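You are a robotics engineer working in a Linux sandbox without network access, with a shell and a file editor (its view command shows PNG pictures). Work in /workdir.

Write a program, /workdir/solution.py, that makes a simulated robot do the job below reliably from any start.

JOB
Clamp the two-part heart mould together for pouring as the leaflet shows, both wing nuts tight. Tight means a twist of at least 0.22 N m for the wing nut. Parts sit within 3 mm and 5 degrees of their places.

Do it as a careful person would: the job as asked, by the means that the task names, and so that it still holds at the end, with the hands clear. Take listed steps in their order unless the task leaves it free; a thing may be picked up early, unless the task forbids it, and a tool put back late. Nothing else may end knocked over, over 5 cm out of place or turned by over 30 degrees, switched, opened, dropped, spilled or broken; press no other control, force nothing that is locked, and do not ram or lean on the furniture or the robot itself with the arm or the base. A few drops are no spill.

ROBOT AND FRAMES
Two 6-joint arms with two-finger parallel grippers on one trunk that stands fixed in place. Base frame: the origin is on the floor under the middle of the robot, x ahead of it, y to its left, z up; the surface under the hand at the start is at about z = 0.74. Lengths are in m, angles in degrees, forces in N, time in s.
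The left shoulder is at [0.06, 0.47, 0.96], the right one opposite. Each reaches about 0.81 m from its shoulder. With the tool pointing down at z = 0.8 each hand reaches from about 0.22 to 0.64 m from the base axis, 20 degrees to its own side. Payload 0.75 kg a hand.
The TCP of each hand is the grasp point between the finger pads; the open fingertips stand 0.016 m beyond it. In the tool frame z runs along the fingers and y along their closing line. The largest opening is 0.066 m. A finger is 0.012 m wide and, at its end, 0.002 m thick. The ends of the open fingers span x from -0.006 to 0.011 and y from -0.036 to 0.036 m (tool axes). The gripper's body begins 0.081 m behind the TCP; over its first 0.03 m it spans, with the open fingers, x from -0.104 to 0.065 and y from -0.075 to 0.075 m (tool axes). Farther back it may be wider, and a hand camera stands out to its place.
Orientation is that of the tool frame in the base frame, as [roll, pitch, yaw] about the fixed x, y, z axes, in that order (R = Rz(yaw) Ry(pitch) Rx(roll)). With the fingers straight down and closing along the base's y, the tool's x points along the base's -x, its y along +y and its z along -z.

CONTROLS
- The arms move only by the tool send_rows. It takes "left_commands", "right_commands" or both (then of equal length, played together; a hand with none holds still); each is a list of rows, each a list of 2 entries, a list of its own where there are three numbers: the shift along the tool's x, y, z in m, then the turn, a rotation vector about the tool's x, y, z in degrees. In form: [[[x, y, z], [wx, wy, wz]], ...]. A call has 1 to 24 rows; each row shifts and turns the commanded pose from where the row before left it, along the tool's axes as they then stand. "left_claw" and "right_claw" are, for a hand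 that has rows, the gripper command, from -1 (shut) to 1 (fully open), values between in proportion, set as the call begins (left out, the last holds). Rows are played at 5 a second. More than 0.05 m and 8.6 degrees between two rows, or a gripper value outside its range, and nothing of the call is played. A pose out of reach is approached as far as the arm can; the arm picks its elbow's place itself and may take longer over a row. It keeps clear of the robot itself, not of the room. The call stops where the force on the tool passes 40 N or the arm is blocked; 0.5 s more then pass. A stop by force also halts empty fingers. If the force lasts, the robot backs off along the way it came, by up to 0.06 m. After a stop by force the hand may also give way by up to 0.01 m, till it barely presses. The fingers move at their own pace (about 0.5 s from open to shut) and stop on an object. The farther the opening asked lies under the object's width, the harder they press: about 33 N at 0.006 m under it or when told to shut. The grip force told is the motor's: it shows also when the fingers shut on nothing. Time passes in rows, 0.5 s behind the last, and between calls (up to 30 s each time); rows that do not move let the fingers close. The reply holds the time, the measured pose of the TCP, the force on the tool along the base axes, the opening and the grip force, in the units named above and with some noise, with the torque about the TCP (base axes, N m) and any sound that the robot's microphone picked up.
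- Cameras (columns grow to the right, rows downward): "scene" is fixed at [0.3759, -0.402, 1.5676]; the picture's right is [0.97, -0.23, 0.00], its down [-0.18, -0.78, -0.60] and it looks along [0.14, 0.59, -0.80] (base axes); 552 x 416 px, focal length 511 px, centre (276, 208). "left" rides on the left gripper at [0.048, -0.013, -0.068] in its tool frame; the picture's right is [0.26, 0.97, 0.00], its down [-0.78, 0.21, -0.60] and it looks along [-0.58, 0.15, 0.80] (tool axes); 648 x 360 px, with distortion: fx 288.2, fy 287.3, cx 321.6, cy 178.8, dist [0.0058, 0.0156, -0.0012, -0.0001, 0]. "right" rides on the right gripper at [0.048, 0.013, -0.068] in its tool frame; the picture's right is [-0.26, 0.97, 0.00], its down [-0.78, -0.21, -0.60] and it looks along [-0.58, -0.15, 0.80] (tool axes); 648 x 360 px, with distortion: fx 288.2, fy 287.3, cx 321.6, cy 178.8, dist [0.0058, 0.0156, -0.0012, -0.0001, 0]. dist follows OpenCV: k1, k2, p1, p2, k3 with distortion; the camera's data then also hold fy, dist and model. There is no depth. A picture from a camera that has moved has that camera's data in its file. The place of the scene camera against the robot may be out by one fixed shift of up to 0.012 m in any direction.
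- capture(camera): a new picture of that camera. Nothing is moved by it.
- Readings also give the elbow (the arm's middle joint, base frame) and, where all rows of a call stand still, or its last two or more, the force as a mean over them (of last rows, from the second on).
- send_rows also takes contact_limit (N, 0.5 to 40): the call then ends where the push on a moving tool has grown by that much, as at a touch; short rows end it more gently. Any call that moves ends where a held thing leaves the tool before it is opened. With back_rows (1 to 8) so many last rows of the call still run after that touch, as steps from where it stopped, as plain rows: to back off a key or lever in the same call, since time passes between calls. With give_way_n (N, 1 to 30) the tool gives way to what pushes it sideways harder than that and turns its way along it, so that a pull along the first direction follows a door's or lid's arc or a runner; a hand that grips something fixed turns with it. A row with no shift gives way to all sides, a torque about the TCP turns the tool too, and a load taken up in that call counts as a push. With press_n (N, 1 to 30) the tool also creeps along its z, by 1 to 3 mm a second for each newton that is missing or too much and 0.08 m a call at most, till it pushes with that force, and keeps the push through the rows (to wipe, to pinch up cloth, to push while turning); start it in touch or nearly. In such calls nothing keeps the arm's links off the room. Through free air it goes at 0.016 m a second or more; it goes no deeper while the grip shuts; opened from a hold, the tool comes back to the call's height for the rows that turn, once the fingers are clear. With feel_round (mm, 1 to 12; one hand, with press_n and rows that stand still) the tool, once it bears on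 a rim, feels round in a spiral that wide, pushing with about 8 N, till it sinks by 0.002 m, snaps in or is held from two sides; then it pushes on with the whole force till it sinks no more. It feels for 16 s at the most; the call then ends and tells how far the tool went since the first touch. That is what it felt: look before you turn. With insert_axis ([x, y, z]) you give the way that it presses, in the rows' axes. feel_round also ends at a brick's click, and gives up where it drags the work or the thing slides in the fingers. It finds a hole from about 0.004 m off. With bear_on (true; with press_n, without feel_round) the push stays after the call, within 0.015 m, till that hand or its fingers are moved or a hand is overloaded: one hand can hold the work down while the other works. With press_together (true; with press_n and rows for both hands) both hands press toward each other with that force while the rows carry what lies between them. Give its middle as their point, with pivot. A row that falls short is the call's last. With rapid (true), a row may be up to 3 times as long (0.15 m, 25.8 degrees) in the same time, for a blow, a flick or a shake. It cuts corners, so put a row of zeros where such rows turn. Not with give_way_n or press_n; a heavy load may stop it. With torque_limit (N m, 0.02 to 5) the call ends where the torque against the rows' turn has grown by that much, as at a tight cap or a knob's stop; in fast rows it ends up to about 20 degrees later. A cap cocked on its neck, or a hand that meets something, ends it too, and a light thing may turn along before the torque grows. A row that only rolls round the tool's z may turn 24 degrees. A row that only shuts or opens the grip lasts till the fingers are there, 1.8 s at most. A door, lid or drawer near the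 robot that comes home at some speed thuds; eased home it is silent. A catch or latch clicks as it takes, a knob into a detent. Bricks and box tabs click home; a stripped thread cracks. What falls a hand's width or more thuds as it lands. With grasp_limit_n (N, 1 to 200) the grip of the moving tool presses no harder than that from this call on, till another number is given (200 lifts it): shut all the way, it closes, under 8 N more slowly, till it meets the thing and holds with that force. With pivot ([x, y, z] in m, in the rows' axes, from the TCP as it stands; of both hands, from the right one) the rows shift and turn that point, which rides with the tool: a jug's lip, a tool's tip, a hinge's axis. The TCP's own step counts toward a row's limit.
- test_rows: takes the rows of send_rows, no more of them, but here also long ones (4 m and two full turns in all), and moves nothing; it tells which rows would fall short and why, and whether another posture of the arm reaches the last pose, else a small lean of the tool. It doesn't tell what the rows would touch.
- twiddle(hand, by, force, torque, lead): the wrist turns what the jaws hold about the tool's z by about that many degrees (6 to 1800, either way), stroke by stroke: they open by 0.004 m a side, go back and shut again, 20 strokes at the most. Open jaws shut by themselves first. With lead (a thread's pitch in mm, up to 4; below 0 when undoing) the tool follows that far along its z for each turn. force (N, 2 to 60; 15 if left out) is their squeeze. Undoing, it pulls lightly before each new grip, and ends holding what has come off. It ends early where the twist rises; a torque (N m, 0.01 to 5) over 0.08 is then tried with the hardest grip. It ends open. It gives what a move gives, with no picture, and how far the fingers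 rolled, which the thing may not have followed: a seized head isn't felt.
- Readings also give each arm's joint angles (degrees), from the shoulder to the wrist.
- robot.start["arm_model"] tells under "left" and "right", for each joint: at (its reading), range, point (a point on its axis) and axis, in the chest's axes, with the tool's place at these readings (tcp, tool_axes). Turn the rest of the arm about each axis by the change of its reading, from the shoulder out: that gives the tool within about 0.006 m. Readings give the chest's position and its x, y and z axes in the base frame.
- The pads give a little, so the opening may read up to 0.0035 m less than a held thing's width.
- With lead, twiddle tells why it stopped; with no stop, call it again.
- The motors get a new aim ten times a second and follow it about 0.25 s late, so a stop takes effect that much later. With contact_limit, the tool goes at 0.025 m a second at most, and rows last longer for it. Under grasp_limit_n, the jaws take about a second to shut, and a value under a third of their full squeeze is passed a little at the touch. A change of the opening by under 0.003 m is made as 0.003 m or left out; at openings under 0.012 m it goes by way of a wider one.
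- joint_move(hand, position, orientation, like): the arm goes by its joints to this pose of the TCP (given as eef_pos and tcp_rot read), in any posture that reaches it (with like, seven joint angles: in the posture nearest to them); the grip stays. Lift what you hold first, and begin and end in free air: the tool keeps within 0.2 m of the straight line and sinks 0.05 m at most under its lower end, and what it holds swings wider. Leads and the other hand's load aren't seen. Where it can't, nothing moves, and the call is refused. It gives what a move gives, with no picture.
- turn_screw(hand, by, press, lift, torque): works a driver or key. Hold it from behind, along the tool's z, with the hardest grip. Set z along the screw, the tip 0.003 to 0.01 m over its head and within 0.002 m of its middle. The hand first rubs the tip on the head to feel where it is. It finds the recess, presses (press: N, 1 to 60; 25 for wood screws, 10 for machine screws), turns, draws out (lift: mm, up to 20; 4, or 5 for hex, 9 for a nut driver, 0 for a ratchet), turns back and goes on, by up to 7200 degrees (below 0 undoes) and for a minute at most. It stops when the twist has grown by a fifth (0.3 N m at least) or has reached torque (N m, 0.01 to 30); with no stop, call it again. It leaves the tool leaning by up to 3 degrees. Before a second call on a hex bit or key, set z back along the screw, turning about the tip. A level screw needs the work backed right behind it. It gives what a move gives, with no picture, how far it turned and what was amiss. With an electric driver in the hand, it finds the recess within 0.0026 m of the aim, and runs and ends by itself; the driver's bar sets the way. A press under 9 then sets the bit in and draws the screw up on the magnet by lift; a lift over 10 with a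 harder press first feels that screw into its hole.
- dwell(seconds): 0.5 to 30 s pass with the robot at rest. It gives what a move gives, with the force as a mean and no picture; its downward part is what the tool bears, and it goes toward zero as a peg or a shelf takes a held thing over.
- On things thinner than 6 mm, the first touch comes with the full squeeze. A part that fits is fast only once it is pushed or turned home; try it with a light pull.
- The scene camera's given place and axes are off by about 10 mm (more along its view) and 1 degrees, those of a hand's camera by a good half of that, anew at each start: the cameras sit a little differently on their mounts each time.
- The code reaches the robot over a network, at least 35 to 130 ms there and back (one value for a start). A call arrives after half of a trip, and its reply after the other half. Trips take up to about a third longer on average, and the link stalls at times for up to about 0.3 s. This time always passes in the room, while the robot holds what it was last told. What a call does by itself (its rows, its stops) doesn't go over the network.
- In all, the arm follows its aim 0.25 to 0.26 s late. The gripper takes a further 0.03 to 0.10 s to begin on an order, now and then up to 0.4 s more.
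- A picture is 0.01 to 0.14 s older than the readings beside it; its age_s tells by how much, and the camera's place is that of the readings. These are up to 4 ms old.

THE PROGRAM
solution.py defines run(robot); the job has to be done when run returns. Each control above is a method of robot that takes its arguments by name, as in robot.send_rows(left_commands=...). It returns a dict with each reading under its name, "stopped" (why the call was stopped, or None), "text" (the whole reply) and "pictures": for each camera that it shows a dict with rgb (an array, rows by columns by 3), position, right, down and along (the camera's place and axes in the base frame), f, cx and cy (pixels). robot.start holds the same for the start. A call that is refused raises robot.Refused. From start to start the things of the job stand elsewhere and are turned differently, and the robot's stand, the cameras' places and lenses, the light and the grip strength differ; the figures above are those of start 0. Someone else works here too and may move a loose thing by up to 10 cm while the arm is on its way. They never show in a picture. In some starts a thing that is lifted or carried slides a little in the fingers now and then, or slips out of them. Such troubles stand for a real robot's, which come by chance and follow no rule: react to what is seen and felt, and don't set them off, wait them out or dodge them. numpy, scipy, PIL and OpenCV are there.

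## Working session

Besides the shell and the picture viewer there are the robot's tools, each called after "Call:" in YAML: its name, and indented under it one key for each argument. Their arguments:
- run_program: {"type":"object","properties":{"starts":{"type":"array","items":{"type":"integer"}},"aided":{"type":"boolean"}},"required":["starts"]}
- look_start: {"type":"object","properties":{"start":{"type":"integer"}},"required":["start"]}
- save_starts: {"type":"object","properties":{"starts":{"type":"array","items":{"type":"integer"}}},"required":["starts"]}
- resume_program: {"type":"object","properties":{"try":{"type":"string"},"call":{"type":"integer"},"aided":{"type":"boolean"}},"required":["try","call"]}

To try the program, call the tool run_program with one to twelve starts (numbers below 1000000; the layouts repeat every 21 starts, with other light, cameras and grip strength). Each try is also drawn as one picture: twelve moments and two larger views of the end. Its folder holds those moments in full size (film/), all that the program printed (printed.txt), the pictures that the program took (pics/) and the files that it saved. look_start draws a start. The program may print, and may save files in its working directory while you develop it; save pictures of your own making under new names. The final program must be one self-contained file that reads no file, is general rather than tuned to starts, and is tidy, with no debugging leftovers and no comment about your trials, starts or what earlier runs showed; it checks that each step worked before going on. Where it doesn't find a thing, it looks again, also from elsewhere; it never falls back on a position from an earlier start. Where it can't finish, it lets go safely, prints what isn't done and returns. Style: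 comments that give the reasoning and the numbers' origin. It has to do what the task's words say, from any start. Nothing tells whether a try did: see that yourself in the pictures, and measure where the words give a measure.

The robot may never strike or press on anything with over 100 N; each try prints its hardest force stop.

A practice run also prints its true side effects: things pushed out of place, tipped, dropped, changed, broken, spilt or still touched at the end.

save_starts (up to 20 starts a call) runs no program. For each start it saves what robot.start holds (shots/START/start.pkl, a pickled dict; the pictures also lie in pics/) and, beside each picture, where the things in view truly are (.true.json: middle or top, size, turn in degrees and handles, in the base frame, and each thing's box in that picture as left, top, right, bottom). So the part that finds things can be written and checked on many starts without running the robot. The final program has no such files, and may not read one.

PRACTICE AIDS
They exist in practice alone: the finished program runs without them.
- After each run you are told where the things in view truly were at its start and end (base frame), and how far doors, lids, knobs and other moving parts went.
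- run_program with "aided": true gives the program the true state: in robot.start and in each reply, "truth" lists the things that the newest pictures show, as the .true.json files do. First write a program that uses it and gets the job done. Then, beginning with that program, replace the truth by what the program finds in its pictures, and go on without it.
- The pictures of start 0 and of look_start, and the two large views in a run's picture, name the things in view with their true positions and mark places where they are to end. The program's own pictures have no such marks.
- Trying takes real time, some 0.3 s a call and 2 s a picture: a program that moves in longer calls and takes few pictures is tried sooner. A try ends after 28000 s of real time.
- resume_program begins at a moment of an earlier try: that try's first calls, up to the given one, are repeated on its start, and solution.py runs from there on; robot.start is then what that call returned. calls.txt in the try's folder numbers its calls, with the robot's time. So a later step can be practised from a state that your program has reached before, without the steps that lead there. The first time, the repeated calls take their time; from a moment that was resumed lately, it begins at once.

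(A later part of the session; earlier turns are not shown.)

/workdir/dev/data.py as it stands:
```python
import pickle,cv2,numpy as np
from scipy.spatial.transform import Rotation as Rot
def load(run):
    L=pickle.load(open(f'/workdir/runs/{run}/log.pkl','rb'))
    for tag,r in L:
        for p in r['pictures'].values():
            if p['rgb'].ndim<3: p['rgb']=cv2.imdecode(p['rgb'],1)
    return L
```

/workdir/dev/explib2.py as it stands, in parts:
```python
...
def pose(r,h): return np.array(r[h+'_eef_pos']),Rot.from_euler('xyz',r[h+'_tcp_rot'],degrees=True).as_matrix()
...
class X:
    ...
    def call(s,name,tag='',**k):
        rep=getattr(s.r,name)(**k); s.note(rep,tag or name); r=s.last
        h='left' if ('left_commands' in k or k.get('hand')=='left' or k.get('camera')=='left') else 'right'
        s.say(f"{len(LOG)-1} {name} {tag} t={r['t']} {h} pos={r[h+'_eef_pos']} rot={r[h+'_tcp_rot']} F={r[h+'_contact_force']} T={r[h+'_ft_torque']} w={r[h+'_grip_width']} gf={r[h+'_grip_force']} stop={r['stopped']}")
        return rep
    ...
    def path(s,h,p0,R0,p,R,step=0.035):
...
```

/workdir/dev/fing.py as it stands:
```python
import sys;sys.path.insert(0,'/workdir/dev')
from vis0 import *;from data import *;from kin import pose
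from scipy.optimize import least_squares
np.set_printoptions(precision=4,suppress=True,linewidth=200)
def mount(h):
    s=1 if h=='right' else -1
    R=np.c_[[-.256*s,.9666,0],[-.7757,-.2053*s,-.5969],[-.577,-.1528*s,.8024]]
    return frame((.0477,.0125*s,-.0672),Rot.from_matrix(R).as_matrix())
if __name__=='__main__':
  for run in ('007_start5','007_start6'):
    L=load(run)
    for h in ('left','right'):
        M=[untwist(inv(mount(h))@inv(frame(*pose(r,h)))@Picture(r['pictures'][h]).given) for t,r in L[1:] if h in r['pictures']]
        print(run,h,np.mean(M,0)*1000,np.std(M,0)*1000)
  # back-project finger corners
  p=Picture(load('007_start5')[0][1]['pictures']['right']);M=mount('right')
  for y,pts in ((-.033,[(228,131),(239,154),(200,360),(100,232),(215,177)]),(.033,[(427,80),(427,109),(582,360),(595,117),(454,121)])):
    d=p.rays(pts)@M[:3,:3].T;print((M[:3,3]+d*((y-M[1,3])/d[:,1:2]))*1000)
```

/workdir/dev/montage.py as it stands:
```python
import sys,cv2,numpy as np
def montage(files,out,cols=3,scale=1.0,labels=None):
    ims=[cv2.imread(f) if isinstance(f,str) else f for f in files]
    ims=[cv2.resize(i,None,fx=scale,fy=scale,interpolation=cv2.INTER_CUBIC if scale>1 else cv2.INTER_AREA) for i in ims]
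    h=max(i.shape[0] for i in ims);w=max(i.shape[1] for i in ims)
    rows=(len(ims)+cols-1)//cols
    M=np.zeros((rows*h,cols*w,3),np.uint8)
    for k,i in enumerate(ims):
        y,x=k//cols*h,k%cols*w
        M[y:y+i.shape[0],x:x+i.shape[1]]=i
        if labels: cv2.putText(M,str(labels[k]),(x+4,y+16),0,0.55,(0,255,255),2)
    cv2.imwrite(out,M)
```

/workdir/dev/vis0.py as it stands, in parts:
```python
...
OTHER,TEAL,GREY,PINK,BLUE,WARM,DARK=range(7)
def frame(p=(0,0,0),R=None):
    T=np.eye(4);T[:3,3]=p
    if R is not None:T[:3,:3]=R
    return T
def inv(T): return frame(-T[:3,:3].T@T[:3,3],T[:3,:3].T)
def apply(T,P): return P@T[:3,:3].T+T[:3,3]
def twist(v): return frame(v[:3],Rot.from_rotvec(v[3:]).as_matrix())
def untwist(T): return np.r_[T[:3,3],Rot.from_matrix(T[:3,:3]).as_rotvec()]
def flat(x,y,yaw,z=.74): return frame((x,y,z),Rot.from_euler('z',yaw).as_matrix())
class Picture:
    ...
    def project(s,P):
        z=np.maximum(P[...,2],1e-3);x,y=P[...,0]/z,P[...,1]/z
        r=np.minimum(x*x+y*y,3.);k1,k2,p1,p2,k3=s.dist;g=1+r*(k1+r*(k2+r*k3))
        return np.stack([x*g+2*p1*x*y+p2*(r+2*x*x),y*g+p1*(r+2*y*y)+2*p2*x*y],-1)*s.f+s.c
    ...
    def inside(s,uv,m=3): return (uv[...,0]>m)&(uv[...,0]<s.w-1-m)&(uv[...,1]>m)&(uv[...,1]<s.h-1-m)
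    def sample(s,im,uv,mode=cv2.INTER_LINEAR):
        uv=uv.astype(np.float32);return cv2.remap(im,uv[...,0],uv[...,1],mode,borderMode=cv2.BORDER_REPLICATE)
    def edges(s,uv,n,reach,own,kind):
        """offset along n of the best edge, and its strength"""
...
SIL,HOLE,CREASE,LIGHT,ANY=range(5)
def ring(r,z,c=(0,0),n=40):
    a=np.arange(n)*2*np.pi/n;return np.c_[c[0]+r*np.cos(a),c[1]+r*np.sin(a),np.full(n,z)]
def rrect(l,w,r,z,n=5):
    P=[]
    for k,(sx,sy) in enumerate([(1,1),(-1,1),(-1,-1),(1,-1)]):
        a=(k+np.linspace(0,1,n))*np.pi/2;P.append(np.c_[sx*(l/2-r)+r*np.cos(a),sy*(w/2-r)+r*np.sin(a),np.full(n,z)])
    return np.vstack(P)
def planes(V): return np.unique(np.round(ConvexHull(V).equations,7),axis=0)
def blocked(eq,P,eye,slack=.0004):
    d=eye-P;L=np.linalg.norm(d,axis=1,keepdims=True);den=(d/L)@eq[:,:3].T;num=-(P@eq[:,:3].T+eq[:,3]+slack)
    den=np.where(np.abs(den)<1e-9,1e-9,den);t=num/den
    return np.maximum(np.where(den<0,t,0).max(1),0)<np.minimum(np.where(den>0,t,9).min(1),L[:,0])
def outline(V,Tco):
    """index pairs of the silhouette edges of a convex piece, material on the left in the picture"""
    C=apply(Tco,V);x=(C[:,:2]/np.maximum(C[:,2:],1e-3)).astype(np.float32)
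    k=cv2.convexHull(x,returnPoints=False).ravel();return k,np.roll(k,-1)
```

```bash
cd /workdir && cat > dev/fing2.py <<'E'
from fing import *
from montage import *
def lines(g,w):
    """3D segments (a,b,inner point) of both fingers"""
    xf,xb,xb2,xo,yo,yt,zt=g[:7];out=[]
    for s in (-1,1):
        F=np.array([xf,s*w/2,zt]);B=np.array([xb,s*w/2,zt]);B2=np.array([xb2,s*(w/2+g[7]),-.04])
        O1=np.array([xf,s*(w/2+yt),zt]);O2=np.array([xo,s*(w/2+yo),-.025]);mid=(F+B+B2+O2)/4
        out+=[(F,B,mid,6),(B,B2,mid,24),(O1,O2,mid,24)]
    return out
p=Picture(load('007_start5')[0][1]['pictures']['right'])
obs={.066:[[(228,131),(239,154),(200,360),(150,172)],[(427,80),(427,109),(582,360),(648,76)]],.0499:[[(250.7,126.7),(260,152),(228,360),(175,170)],[(401,86),(402,114),(531,360),(648,91)]],.0169:[[(296,113),(304,140),(296,360),(175,200)],[(349,100),(352,127),(438,360),(508,121)]]}
def dl(a,b,m): t=b-a;t=t/np.linalg.norm(t,axis=-1,keepdims=True);d=m-a;return t[...,0]*d[...,1]-t[...,1]*d[...,0]
def res(v):
    T=inv(mount('right')@twist(v[:6]));r=list(v[3:6]/.003)+list(v[:3]/.005);g=v[6:]
    for w,o in obs.items():
        Ls=lines(g,w)
        for k in (0,1):
            pr=lambda P:p.project(apply(T,P))
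            r+=list(pr(Ls[3*k][0])-o[k][0])+list(pr(Ls[3*k][1])-o[k][1])+[dl(pr(Ls[3*k+1][0]),pr(Ls[3*k+1][1]),np.array(o[k][2])),dl(pr(Ls[3*k+2][0]),pr(Ls[3*k+2][1]),np.array(o[k][3]))]
    return np.r_[r,(g[6]-.016)/1e-4,(g[5]-.002)/.001,g[7]/1e-4,(g[0]+g[1])/.01]
s=least_squares(res,np.r_[np.zeros(6),.006,-.006,-.012,.015,.02,.002,.016,0],x_scale=.001);print(s.x*1000,np.abs(s.fun).max())
g=s.x[6:]
def samples(g,w,T,pic):
    A,B,P,I=[],[],[],[]
    for j,(a,b,mid,n) in enumerate(lines(g,w)):
        t=np.linspace(.2,.8,n) if n<10 else np.linspace(.03,.95 if w>.03 or j%3==1 else .5,n)**1.0
        P.append(a+t[:,None]*(b-a));A.append(np.tile((b-a)*.01,(n,1)));I.append(np.tile(mid,(n,1)))
    P,A,I=map(np.vstack,(P,A,I));uv=pic.project(apply(T,P));t=pic.project(apply(T,P+A))-uv;t/=np.linalg.norm(t,axis=1,keepdims=True)
    n=np.c_[-t[:,1],t[:,0]];n*=np.sign(((uv-pic.project(apply(T,I)))*n).sum(1))[:,None]
    return uv,n
groups={}
for st in range(21):
    s0=pickle.load(open(f'/workdir/shots/{st}/start.pkl','rb'))
    for h in ('left','right'): groups[st,h]=[(Picture(s0['pictures'][h]),.066)]
for st in (0,1,5,6,9,10):
    L=load(f'007_start{st}')
    for h in ('left','right'):
        groups[st,h]+=[(Picture(r['pictures'][h]),r[h+'_grip_width']) for t,r in L if h in r['pictures'] and t=='claw' and r[h+'_grip_width']>.01]
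        groups[st,h]+=[(Picture(r['pictures'][h]),r[h+'_grip_width']) for t,r in L[20:] if h in r['pictures'] and t!='claw'][:2]
E={}
grid=np.array(np.meshgrid(*[np.arange(-.012,.0121,.0012)]*3)).reshape(3,-1).T
for (st,h),G in groups.items():
    pic,w=G[-1];T=inv(mount(h));uv,n=samples(g,w,T,pic)
    P=np.vstack([a+np.linspace(.1,.8,6)[:,None]*(b-a) for a,b,m,k in lines(g,w)]);N=np.repeat(n[np.cumsum([0,6,24,24,6,24])+3],6,0)
    U=pic.project(apply(T,P)[None]-grid[:,None]);lum=np.log(cv2.GaussianBlur(pic.rgb.mean(2),(0,0),2)+10)
    sc=(np.clip(pic.sample(lum,U+3*N)-pic.sample(lum,U-3*N),-.3,.5)*pic.inside(U)).sum(1)
    E[st,h]=np.r_[grid[sc.argmax()],0,0,0]
keys=list(groups)
for reach in (5,3,2,1.5):
    M={}
    for k in keys:
        M[k]=[]
        for pic,w in groups[k]:
            uv,n=samples(g,w,inv(mount(k[1])@twist(E[k])),pic)
            d,q=pic.edges(uv,n,reach,np.full(len(uv),DARK),np.full(len(uv),LIGHT));M[k].append((uv+d[:,None]*n,n,q>20))
    def rk(k,e,g):
        r=[]
        for (pic,w),(m,n,ok) in zip(groups[k],M[k]):
            uv,_=samples(g,w,inv(mount(k[1])@twist(e)),pic);r.append((((uv-m)*n).sum(1))[ok])
        r=np.concatenate(r);r=r/np.sqrt(1+np.abs(r)/.3)/.4
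        return np.r_[r,e[:3]/.004,e[3:]/.007]
    for it in range(4):
        n=len(keys)*6+8;H=np.zeros((n,n));b=np.zeros(n);tot=[]
        for i,k in enumerate(keys):
            v=np.r_[E[k],g];r0=rk(k,v[:6],v[6:]);J=np.array([(rk(k,(v+d)[:6],(v+d)[6:])-r0)/1e-6 for d in np.eye(14)*1e-6]).T
            ix=np.r_[i*6:i*6+6,n-8:n];H[np.ix_(ix,ix)]+=J.T@J;b[ix]+=J.T@r0;tot.append(np.median(np.abs(r0))*.4)
        H[-2,-2]+=1e12;b[-2]+=1e12*(g[6]-.016)
        d=-np.linalg.solve(H,b);g=g+d[-8:]
        for i,k in enumerate(keys):E[k]=E[k]+d[i*6:i*6+6]
    print(reach,g*1000,np.median(tot),max(tot))
A=np.array([E[k] for k in keys]);A[:,:3]*=1000;A[:,3:]*=57.3
print('left',A[0::2].mean(0),A[0::2].std(0));print('right',A[1::2].mean(0),A[1::2].std(0))
print(np.linalg.norm(A[:,:3],axis=1).round(1));print(np.linalg.norm(A[:,3:],axis=1).round(2))
pickle.dump((g,E),open('/workdir/dev/fing.pkl','wb'))
E
cd dev && time python3 fing2.py
```

```text
[ -3.7429   6.9554  -1.4265   4.5112  10.9141  18.3564   8.4325  -1.2052 -11.6851  15.4515  21.4766   1.5512  15.9664   1.4186] 16.44717728142747
5 [  7.2685  -2.6048 -20.9891  15.4058  19.8328   1.9448  16.       4.788 ] 0.16618058786223056 0.3817783673844191
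3 [  5.8819  -4.0322 -24.1787  14.0597  19.6933   1.9809  16.       5.5246] 0.07270658359938839 0.12466849119666153
2 [  5.8605  -4.0557 -24.2668  14.0292  19.7162   1.9726  16.       5.5553] 0.06848163527722927 0.1192617905100456
1.5 [  5.8602  -4.0548 -24.2625  14.03    19.7173   1.9729  16.       5.554 ] 0.0653412706350216 0.115899097169412
left [1.4162 1.9456 2.9842 0.053  0.1396 0.0741] [3.5394 2.9478 5.8626 0.3304 0.3125 0.3024]
right [ 0.6183  2.471  -1.4036  0.0841 -0.2036  0.0126] [2.7547 2.9377 6.9765 0.3223 0.3429 0.3504]
[ 2.2  5.5  6.2  4.4  4.4 13.6  5.7  6.1  5.7  7.9  3.4  9.7  2.6  7.5 12.9  2.7 14.7  4.1 11.5  6.6  9.1 10.2 18.5  8.   4.7  4.2  3.6  9.3  4.6  7.2  9.2  9.6  5.4  8.8  3.7  7.5  6.9  9.7  4.3
 13.3 12.  13. ]
[1.07 0.23 0.72 0.82 0.37 0.52 0.47 0.57 0.47 0.7  0.45 0.53 0.48 0.43 0.86 0.48 0.83 0.72 0.5  0.7  0.51 0.49 0.35 0.53 0.38 0.98 0.91 0.64 0.32 0.61 0.35 0.44 0.51 0.96 0.43 0.49 0.15 0.42 0.45
 0.8  0.47 0.52]
real	0m20.909s
user	0m18.653s
sys	0m2.096s
```

```bash
cd /workdir
cat >> dev/vis0.py <<'E'
class Model:
    def __init__(s): s.V=np.zeros((0,3));s.pieces=[];s.curves=[]
    def _add(s,V): k=np.arange(len(V))+len(s.V);s.V=np.vstack([s.V,V]);return k
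    def solid(s,V,own=None,kind=SIL,eq=True): s.pieces.append((s._add(V),own,kind,planes(V) if eq else None));return s
    def curve(s,V,own,kind,closed=True): s.curves.append((s._add(V),own,kind,closed));return s
    def samples(s,pic,Tco,step=4.):
        """points on the visible edges: vertex pairs and shares, with the side the material is on"""
        eye=inv(Tco)[:3,3];A,B,own,kind,piece=[],[],[],[],[]
        def put(a,b,o,k,j): A.append(a);B.append(b);own.append(np.full(len(a),o));kind.append(np.full(len(a),k));piece.append(np.full(len(a),j))
        for j,(ix,o,k,eq) in enumerate(s.pieces):
            if o is None: continue
            a,b=outline(s.V[ix],Tco)
            if k==HOLE: a,b=b,a
            put(ix[a],ix[b],o,k,j)
        for ix,o,k,closed in s.curves:
            a,b=(ix,np.roll(ix,-1)) if closed else (ix[:-1],ix[1:])
            if k==CREASE:
                t=s.V[b]-s.V[a];e=eye-s.V[a];out=np.c_[t[:,1],-t[:,0],0*t[:,0]]
                keep=(out*e).sum(1)>.12*np.linalg.norm(out,axis=1)*np.linalg.norm(e,axis=1);a,b=a[keep],b[keep]
            if k!=HOLE: a,b=b,a
            put(a,b,o,k,-1)
        A,B,own,kind,piece=map(np.concatenate,(A,B,own,kind,piece))
        C=apply(Tco,s.V);U=pic.project(C);L=np.minimum(np.linalg.norm(U[A]-U[B],axis=1),900)*(np.minimum(C[A,2],C[B,2])>.015)
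        L=L*np.where(kind==HOLE,1.5,1);cum=np.cumsum(L);at=np.arange(step/2,cum[-1],step);i=np.searchsorted(cum,at);t=1-(cum[i]-at)/L[i]
        t=t*C[A[i],2]/(t*C[A[i],2]+(1-t)*C[B[i],2])
        P=s.V[A[i]]+t[:,None]*(s.V[B[i]]-s.V[A[i]]);uv=pic.project(apply(Tco,P));keep=pic.inside(uv)
        for j,(ix,o,k,eq) in enumerate(s.pieces):
            if keep.any(): keep[keep]=~blocked(eq,P[keep],eye)|(piece[i][keep]==j)
        i,t,P,uv=i[keep],t[keep],P[keep],uv[keep]
        d=pic.project(apply(Tco,P+.001*(s.V[B[i]]-s.V[A[i]])))-uv;d/=np.linalg.norm(d,axis=1,keepdims=True)
        return dict(a=A[i],b=B[i],t=t,P=P,uv=uv,n=np.c_[d[:,1],-d[:,0]],own=own[i],kind=kind[i])
def box(l,w,r,z0,z1): return np.vstack([rrect(l,w,r,z0),rrect(l,w,r,z1)])
def lathe(prof,c=(0,0),n=40): return np.vstack([ring(r,z,c,n) for r,z in prof])
E
cat > dev/shapes.py <<'E'
from vis0 import *
G0=dict(
 base=dict(l=194,w=90,t=8,s=78,r=4,h=69,ch=1,fx=59.6,fy=28.6,fw=3.5,fh=5,ft=1.5,fe=35),
 pink=dict(l=118,w=56,h=20,r=2.5,s=28,hr=3.2,hz=14),
 blue=dict(l=118,w=56,h=18,r=2.5,s=28,hr=3.4,cr=6),
 bar=dict(l=188,w=44,h=8,r=5,s=78,hr=4.5,cr=6),
 block=dict(l=150,w=50,h=20,r=4,p1=-45,p2=-5,cx=48,cr=6,pr=3,pt=42,ch=1),
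 funnel=dict(r=24,h=50,ri=22,z1=42))
def build(n,g,eq=True):
    m=Model();g=type('G',(),{k:v/1000 for k,v in g.items()})
    if n=='base':
        m.solid(box(g.l,g.w,.0003,0,g.t),None,eq=eq).curve(rrect(g.l,g.w,.0003,g.t),GREY,SIL)
        for s in (-1,1):
            m.solid(lathe([(g.r,g.t),(g.r,g.h-g.ch),(g.r-g.ch,g.h)],(s*g.s,0)),GREY,ANY,eq)
            prof=[(0,0),(g.fw,0),(g.fw,g.fh),(g.fw-g.ft,g.fh),(0,g.fh*.4)]
            m.solid(np.array([(s*(g.fx+u),y*(g.fy+g.fw),g.t+z) for u,z in prof for y in (-1,1)]),GREY,HOLE,eq)
            for y in (-1,1): m.solid(np.array([(s*x,y*(g.fy+u),g.t+z) for u,z in prof for x in (g.fe,g.fx+g.fw)]),GREY,HOLE,eq)
    elif n=='funnel':
        m.solid(lathe([(g.r,g.h),(g.r,g.z1),(.005,.015)]),WARM,SIL,eq).curve(ring(g.ri,g.h),WARM,HOLE)
    else:
        c={'pink':PINK,'blue':BLUE}.get(n,WARM)
        if n=='pink':
            m.solid(box(g.l,g.w,g.r,0,g.h),c,SIL,False);m.pieces[0]=m.pieces[0][:3]+(planes(box(g.l,g.w,g.r,0,.005)),)
        else: m.solid(box(g.l,g.w,g.r,0,g.h),c,SIL,eq)
        m.curve(rrect(g.l,g.w,g.r,g.h),c,CREASE)
        if n=='block':
            m.curve(ring(g.cr,g.h,(g.cx,0)),c,HOLE)
            for x in (g.p1,g.p2): m.solid(lathe([(g.pr,g.h-.005),(g.pr,g.pt-g.ch),(g.pr-g.ch,g.pt)],(x,0)),WARM,ANY,eq)
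        else:
            for s in (-1,1): m.curve(ring(g.hr,g.hz if n=='pink' else g.h,(s*g.s,0)),c,HOLE)
            if n!='pink': m.curve(ring(g.cr,g.h),c,HOLE)
    return m
def finger_solids(w):
    out=[]
    for s in (-1,1):
        V=np.array([(7,-1,17),(-5,-1,17),(7,3,17),(-5,3,17),(-26,4,-40),(-26,22,-40),(16,21,-25),(19,3,-30),(-30,5,-55),(20,5,-55),(20,30,-50)])/1000.
        K=np.array([(18,3,-28),(18,30,-28),(28,3,-36),(28,32,-36),(36,3,-46),(36,32,-46),(10,3,-60),(10,32,-60)])/1000.
        for W in (V,K): out.append(planes(W*[1,s,1]+[0,s*w/2,0]))
    return out
def draw(pic,S,d=None,q=None,im=None,sc=1.5):
    if im is None: im=cv2.resize(pic.rgb[...,::-1].astype(np.uint8),None,fx=sc,fy=sc,interpolation=cv2.INTER_CUBIC)
    for i,(u,n) in enumerate(zip(S['uv'],S['n'])):
        c=(0,255,255) if d is None else (255,0,255) if q[i]==0 else (0,255,0) if abs(d[i])<.6 else (0,0,255)
        f=lambda u:tuple(np.round(((u+.5)*sc-.5)*8).astype(int))
        cv2.circle(im,f(u),8,c,-1,cv2.LINE_AA,3)
        if d is None: cv2.line(im,f(u),f(u+3*n),c,1,cv2.LINE_AA,3)
    return im
E
cat > dev/ba.py <<'E'
from fing import *
from shapes import *
from montage import *
gf,EM=pickle.load(open('/workdir/dev/fing.pkl','rb'))
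NAME={'clamp base':'base','pink mould half':'pink','blue mould half':'blue','clamp bar':'bar','parts block':'block','pouring funnel':'funnel'}
def views(st):
    L=load(f'007_start{st}');obj={}
    for t,r in L:
        for th in r['truth']:
            if th['name'] in NAME: obj[NAME[th['name']]]=np.array([*th['centre'][:2],np.radians(th['yaw'])])
    V=[]
    for t,r in L[1:]:
        for h in ('left','right'):
            if h in r['pictures'] and t!='claw':
                pic=Picture(r['pictures'][h]);M=mount(h)@twist(EM[st,h])
                V.append(dict(st=st,h=h,tag=t,pic=pic,M=M,T=pic.given@inv(mount(h))@M,read=frame(*pose(r,h)),q=r[h+'_joint angles'],given=pic.given))
    return obj,V
def place(n,o): return flat(*o,z=.752 if n=='bar' else .74)
FS=finger_solids(.066)
def vis(v,n,m,To,step=4.):
    Tco=inv(v['T'])@To
    if Tco[2,3]<.03 or not v['pic'].inside(v['pic'].project(Tco[:3,3]),-150): return None
    S=m.samples(v['pic'],Tco,step);Pt=apply(v['M']@Tco,S['P']);keep=np.ones(len(Pt),bool)
    for eq in FS: keep&=~blocked(eq,Pt,v['M'][:3,3])
    return {k:x[keep] for k,x in S.items()} if keep.sum()>10 else None
def jac(pic,C,n):
    z=C[:,2:];a=n*pic.f/z;g=np.c_[a,-(a*C[:,:2]).sum(1,keepdims=True)/z]
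    return np.c_[g,np.cross(C,g)]
def fit(v,obj,models,reaches):
    pic=v['pic'];T0=v['T']
    for reach in reaches:
        D=[]
        for n,o in obj.items():
            To=place(n,o);S=vis(v,n,models[n],To)
            if S is None: continue
            d,q=pic.edges(S['uv'],S['n'],reach,S['own'],S['kind']);ok=q>12
            D.append((apply(To,S['P'][ok]),(S['uv']+d[:,None]*S['n'])[ok],S['n'][ok]))
        if not D: return
        P,m,n=[np.vstack(x) for x in zip(*D)]
        for it in range(4):
            C=apply(inv(v['T']),P);r=((pic.project(C)-m)*n).sum(1);J=-jac(pic,C,n);s=max(reach*.2,.4);w=1/(1+(r/s)**2)/s**2/4
            e=untwist(inv(T0)@v['T']);W=1/np.r_[[.01]*3,[.05]*3]**2
            v['T']=v['T']@twist(-np.linalg.solve(J.T@(J*w[:,None])+np.diag(W),J.T@(w*r)+W*e))
    v['inl']=(np.abs(r)<.8).mean();v['N']=len(r)
def coarse(v,obj,models):
    pic=v['pic'];SS=[S for S in (vis(v,n,models[n],place(n,o),10) for n,o in obj.items()) if S]
    if not SS: return
    uv,n,own=[np.concatenate([S[k][S['kind']==SIL] for S in SS]) for k in ('uv','n','own')]
    sh=np.array(np.meshgrid(*[np.arange(-39,40,3)]*2)).reshape(2,-1).T;best=(-9,)
    for a in np.radians([-6,-3,0,3,6]):
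        R=np.array([[np.cos(a),-np.sin(a)],[np.sin(a),np.cos(a)]]);U=((uv-pic.c)@R.T+pic.c)[None]+sh[:,None]
        sc=sum(((pic.sample(pic.label,U-k*n,0)==own)&(pic.sample(pic.label,U+k*n,0)==TEAL)&pic.inside(U)).sum(1) for k in (3,6))
        if sc.max()>best[0]: best=(sc.max(),a,sh[sc.argmax()])
    _,a,s=best;v['T']=v['T']@twist(-np.array([0,0,0,-s[1]/288*.9,s[0]/288*.8,a]))
def show(v,obj,models,sc=1.5):
    im=None
    for n,o in obj.items():
        S=vis(v,n,models[n],place(n,o))
        if S: im=draw(v['pic'],S,*v['pic'].edges(S['uv'],S['n'],2,S['own'],S['kind']),im=im,sc=sc)
    return im
if __name__=='__main__':
    models={n:build(n,g) for n,g in G0.items()}
    obj,V=views(5)
    for v in V: coarse(v,obj,models);fit(v,obj,models,(12,8,5,3,2))
    print([(v['tag'][:7],round(v.get('inl',0),2)) for v in V])
    pick=[[v for v in V if v['tag']==t][k] for t,k in (('clamp base',0),('clamp base',13),('pink mould half',0),('blue mould half',1),('parts block',0),('clamp bar',0))]
    montage([show(v,obj,models) for v in pick],'/workdir/view/a.png',2)
E
cd dev && time python3 ba.py
```

```text
[('clamp b', np.float64(0.88)), ('clamp b', np.float64(0.69)), ('clamp b', np.float64(0.7)), ('clamp b', np.float64(0.74)), ('clamp b', np.float64(0.76)), ('clamp b', np.float64(0.87)), ('clamp b', np.float64(0.82)), ('clamp b', np.float64(0.74)), ('clamp b', np.float64(0.78)), ('clamp b', np.float64(0.76)), ('blue mo', np.float64(0.89)), ('blue mo', np.float64(0.99)), ('blue mo', np.float64(0.92)), ('clamp b', np.float64(0.63)), ('clamp b', np.float64(0.93)), ('clamp b', np.float64(0.89)), ('clamp b', np.float64(0.71)), ('clamp b', np.float64(0.67)), ('clamp b', np.float64(0.87)), ('clamp b', np.float64(0.59)), ('clamp b', np.float64(0.67)), ('clamp b', np.float64(0.77)), ('clamp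 b', np.float64(0.8)), ('clamp b', np.float64(0.76)), ('clamp b', np.float64(0.7)), ('clamp b', np.float64(0.89)), ('pouring', np.float64(0.67)), ('pouring', np.float64(0.7)), ('pouring', np.float64(0.92)), ('wing nu', np.float64(0.65)), ('wing nu', np.float64(0.89)), ('wing nu', np.float64(0.75)), ('wing nu', np.float64(0.96)), ('wing nu', np.float64(1.0)), ('wing nu', np.float64(0.93)), ('parts b', np.float64(0.83)), ('parts b', np.float64(0.94)), ('parts b', np.float64(0.94))]Traceback (most recent call last):
  File "/workdir/dev/ba.py", line 66, in <module>
    pick=[[v for v in V if v['tag']==t][k] for t,k in (('clamp base',0),('clamp base',13),('pink mould half',0),('blue mould half',1),('parts block',0),('clamp bar',0))]
          ~~~~~~~~~~~~~~~~~~~~~~~~~~~~~^^^
IndexError: list index out of range

real	0m4.170s
user	0m3.725s
sys	0m0.515s
```

View /workdir/view/a.png

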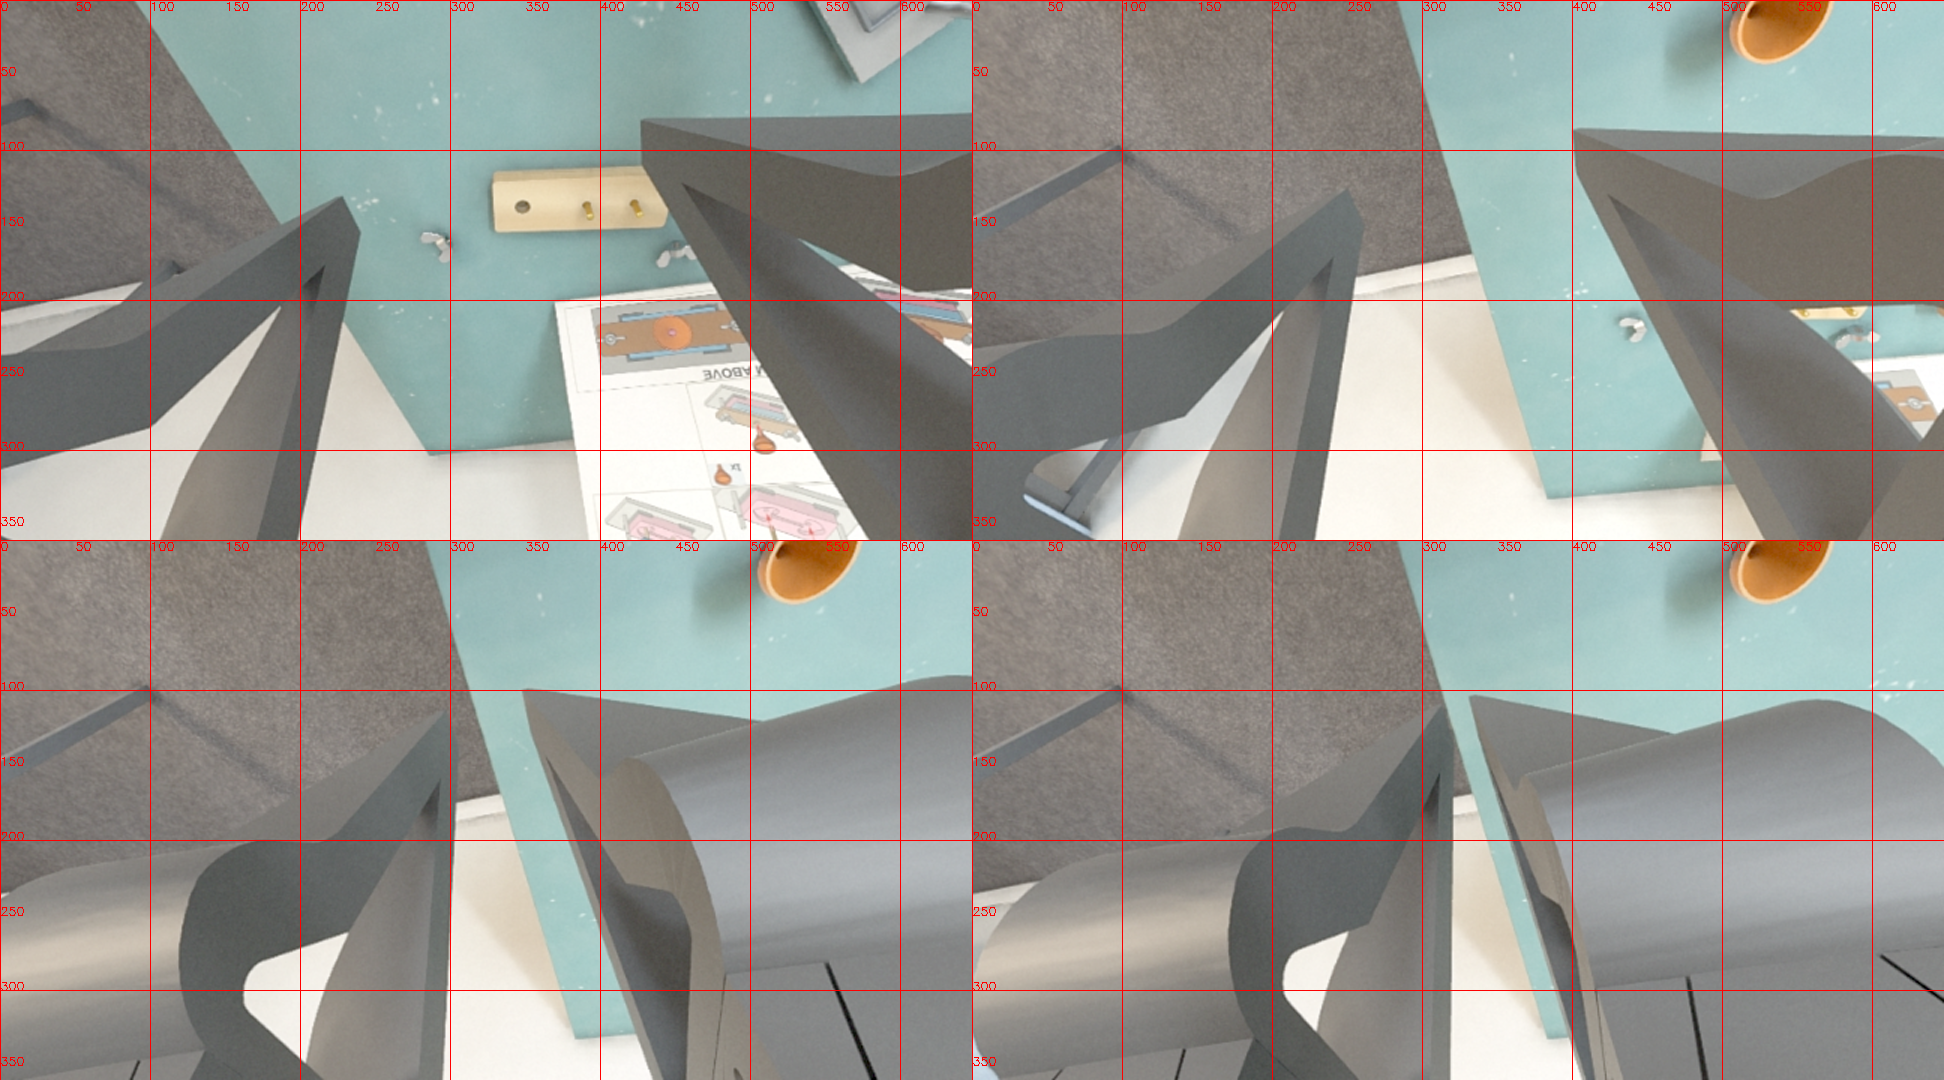

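```bash
cd /workdir/dev && cat > ba2.py <<'E'
from ba import *
import copy
G=copy.deepcopy(G0)
import os
if os.path.exists('G.pkl'):
    for n,g in pickle.load(open('G.pkl','rb')).items(): G[n].update({k:x for k,x in g.items() if k in G[n]})
FIX={'base':['l','w','h'],'pink':['l','w','h'],'blue':['l','w','h'],'bar':['l','w','h'],'block':['l','w','h'],'funnel':['h']}
models={n:build(n,g) for n,g in G.items()}
OBJ={};V=[]
for st in (0,1,5,6,9,10):
    OBJ[st],W=views(st)
    for v in W: coarse(v,OBJ[st],models);fit(v,OBJ[st],models,(12,8,5,3,2))
    V+=[v for v in W if v.get('inl',0)>.45 and v['N']>80]
OBJ0=copy.deepcopy(OBJ)
gk=[(n,k) for n in G for k in G[n]];ok_=[(st,n) for st in OBJ for n in OBJ[st]]
ng=len(gk);no=3*len(ok_);N=ng+no+6*len(V)
for reach in (6,5,4,3,3,2,2,1.5,1.5):
    models={n:build(n,g) for n,g in G.items()}
    dV={(n,k):(build(n,{**G[n],k:G[n][k]+.01},False).V-models[n].V)/.01 for n,k in gk}
    H=np.zeros((N,N));b=np.zeros(N);allr=[]
    for iv,v in enumerate(V):
        pic=v['pic'];c0=ng+no+6*iv;rr=[]
        for n,o in OBJ[v['st']].items():
            To=place(n,o);S=vis(v,n,models[n],To)
            if S is None: continue
            d,q=pic.edges(S['uv'],S['n'],reach,S['own'],S['kind']);ok=q>12;S={k:x[ok] for k,x in S.items()};r=-d[ok]
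            Tco=inv(v['T'])@To;J=jac(pic,apply(Tco,S['P']),S['n']);go=J[:,:3]@Tco[:3,:3]
            Jo=np.c_[go@To[:2,:3].T,np.cross(S['P'],go)[:,2]]
            ig=[i for i,(m,k) in enumerate(gk) if m==n];t=S['t'][:,None]
            Jg=np.array([(go*(dV[gk[i]][S['a']]*(1-t)+dV[gk[i]][S['b']]*t)).sum(1) for i in ig]).T
            io=ng+3*ok_.index((v['st'],n));ix=np.r_[ig,io:io+3,c0:c0+6];A=np.c_[Jg,Jo,-J]
            s=max(.25*reach,.35);w=1/(1+(r/s)**2)/s**2/4
            H[np.ix_(ix,ix)]+=A.T@(A*w[:,None]);b[ix]+=A.T@(w*r);rr+=list(r)
        H[c0:c0+6,c0:c0+6]+=np.diag(1/np.r_[[.01]*3,[.05]*3]**2);v['inl']=(np.abs(rr)<.6).mean();v['N']=len(rr);allr+=rr;v['H']=H[c0:c0+6,c0:c0+6].copy()
    for i,(n,k) in enumerate(gk):
        if k in FIX[n]: H[i,i]+=1e2;b[i]+=1e2*(G[n][k]-G0[n][k])
        else: H[i,i]+=.5
    for i,(st,n) in enumerate(ok_):
        W=1/np.array([.0004,.0004,.006])**2;ix=ng+3*i+np.arange(3);H[ix,ix]+=W;b[ix]+=W*(OBJ[st][n]-OBJ0[st][n])
    d=-np.linalg.solve(H,b)
    for i,(n,k) in enumerate(gk): G[n][k]+=d[i]
    for i,(st,n) in enumerate(ok_): OBJ[st][n]=OBJ[st][n]+d[ng+3*i:ng+3*i+3]
    for iv,v in enumerate(V): v['T']=v['T']@twist(d[ng+no+6*iv:][:6])
    print(reach,np.median(np.abs(allr)),len(V))
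for n in G: print(n,{k:round(float(x),2) for k,x in G[n].items()})
print(np.round([v['inl'] for v in V],2))
pickle.dump(G,open('G.pkl','wb'))
pickle.dump((OBJ,V and [{k:x for k,x in v.items() if k!='pic'} for v in V]),open('ba.pkl','wb'))
pick=[[v for v in V if v['tag']==t][k] for t,k in (('clamp base',0),('clamp base',33),('pink mould half',0),('blue mould half',1),('parts block',0),('clamp bar',0))]
montage([show(v,OBJ[v['st']],models) for v in pick],'/workdir/view/a.png',2)
E
time python3 ba2.py
```

```text
6 0.3996146619319916 231
5 0.2764792740345001 231
4 0.24589058756828308 231
3 0.21830642223358154 231
3 0.20689451694488525 231
2 0.19363781809806824 231
2 0.1803491786122322 231
1.5 0.16873721778392792 231
1.5 0.16320832073688507 231
base {'l': 193.58, 'w': 89.62, 't': 11.26, 's': 78.13, 'r': 3.65, 'h': 68.99, 'ch': 0.92, 'fx': 60.23, 'fy': 29.16, 'fw': 2.31, 'fh': 3.22, 'ft': 1.57, 'fe': 30.25}
pink {'l': 118.15, 'w': 56.2, 'h': 20.0, 'r': 3.49, 's': 30.98, 'hr': 3.14, 'hz': 14.02}
blue {'l': 118.07, 'w': 56.1, 'h': 17.89, 'r': 3.36, 's': 30.97, 'hr': 3.64, 'cr': 6.27}
bar {'l': 188.03, 'w': 44.21, 'h': 7.54, 'r': 6.52, 's': 78.03, 'hr': 4.63, 'cr': 7.08}
block {'l': 150.16, 'w': 50.25, 'h': 19.58, 'r': 4.4, 'p1': -45.09, 'p2': -5.08, 'cx': 50.02, 'cr': 6.63, 'pr': 2.87, 'pt': 40.79, 'ch': 0.18}
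funnel {'r': 24.06, 'h': 50.1, 'ri': 21.78, 'z1': 40.0}
[0.82 0.87 0.85 0.9  0.82 0.93 0.88 0.83 0.88 0.78 1.   0.87 0.95 0.75 0.82 0.87 0.99 0.99 0.96 0.93 0.81 0.99 0.93 0.97 1.   0.93 0.96 0.99 0.85 0.97 0.94 0.99 0.76 0.76 0.87 0.74 0.69 0.84 0.87
 0.74 0.89 0.64 0.99 0.99 1.   0.81 0.92 0.82 0.83 0.85 0.86 0.81 0.84 0.77 0.78 0.69 0.83 0.74 0.83 0.98 0.84 0.99 0.98 0.99 0.98 0.79 0.96 0.96 0.83 0.89 0.85 0.89 0.92 0.8  0.85 0.88 0.87 0.8
 0.94 0.96 0.69 0.99 0.99 0.73 0.78 0.72 0.73 0.84 0.81 0.9  0.8  0.83 0.74 0.75 0.82 0.97 0.87 0.81 0.79 0.95 0.86 0.97 0.97 0.75 0.92 0.79 0.86 0.82 0.82 0.9  0.91 0.86 0.87 1.   0.86 0.84 0.83
 0.98 0.84 0.71 0.93 0.83 0.84 0.79 0.71 0.8  0.86 0.84 0.9  0.98 1.   0.85 0.97 0.97 0.99 0.99 0.99 0.95 0.96 0.98 0.9  0.95 0.95 0.84 0.82 0.84 0.75 0.81 0.89 0.85 0.86 0.71 0.68 1.   0.99 0.98
 0.99 1.   0.88 0.83 0.84 0.85 0.96 0.93 0.95 0.78 0.76 0.81 0.65 0.74 0.82 0.87 0.85 0.9  0.83 0.78 0.99 0.78 0.99 0.99 0.97 0.9  0.85 0.86 0.9  0.94 0.98 0.77 0.82 0.89 0.89 0.85 0.71 0.83 0.84
 0.81 0.88 0.8  0.99 0.84 0.89 0.99 0.95 0.94 0.92 0.87 0.72 0.7  0.8  0.87 0.91 0.8  0.79 0.87 0.86 0.84 0.89 0.98 0.98 0.98 0.95 0.96 0.95 0.87 0.97 0.88 0.9  0.91 0.99 0.97 0.97]Traceback (most recent call last):
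  File "/workdir/dev/ba2.py", line 49, in <module>
    pick=[[v for v in V if v['tag']==t][k] for t,k in (('clamp base',0),('clamp base',33),('pink mould half',0),('blue mould half',1),('parts block',0),('clamp bar',0))]
          ~~~~~~~~~~~~~~~~~~~~~~~~~~~~~^^^
IndexError: list index out of range

real	0m43.169s
user	0m40.829s
sys	0m2.603s
```

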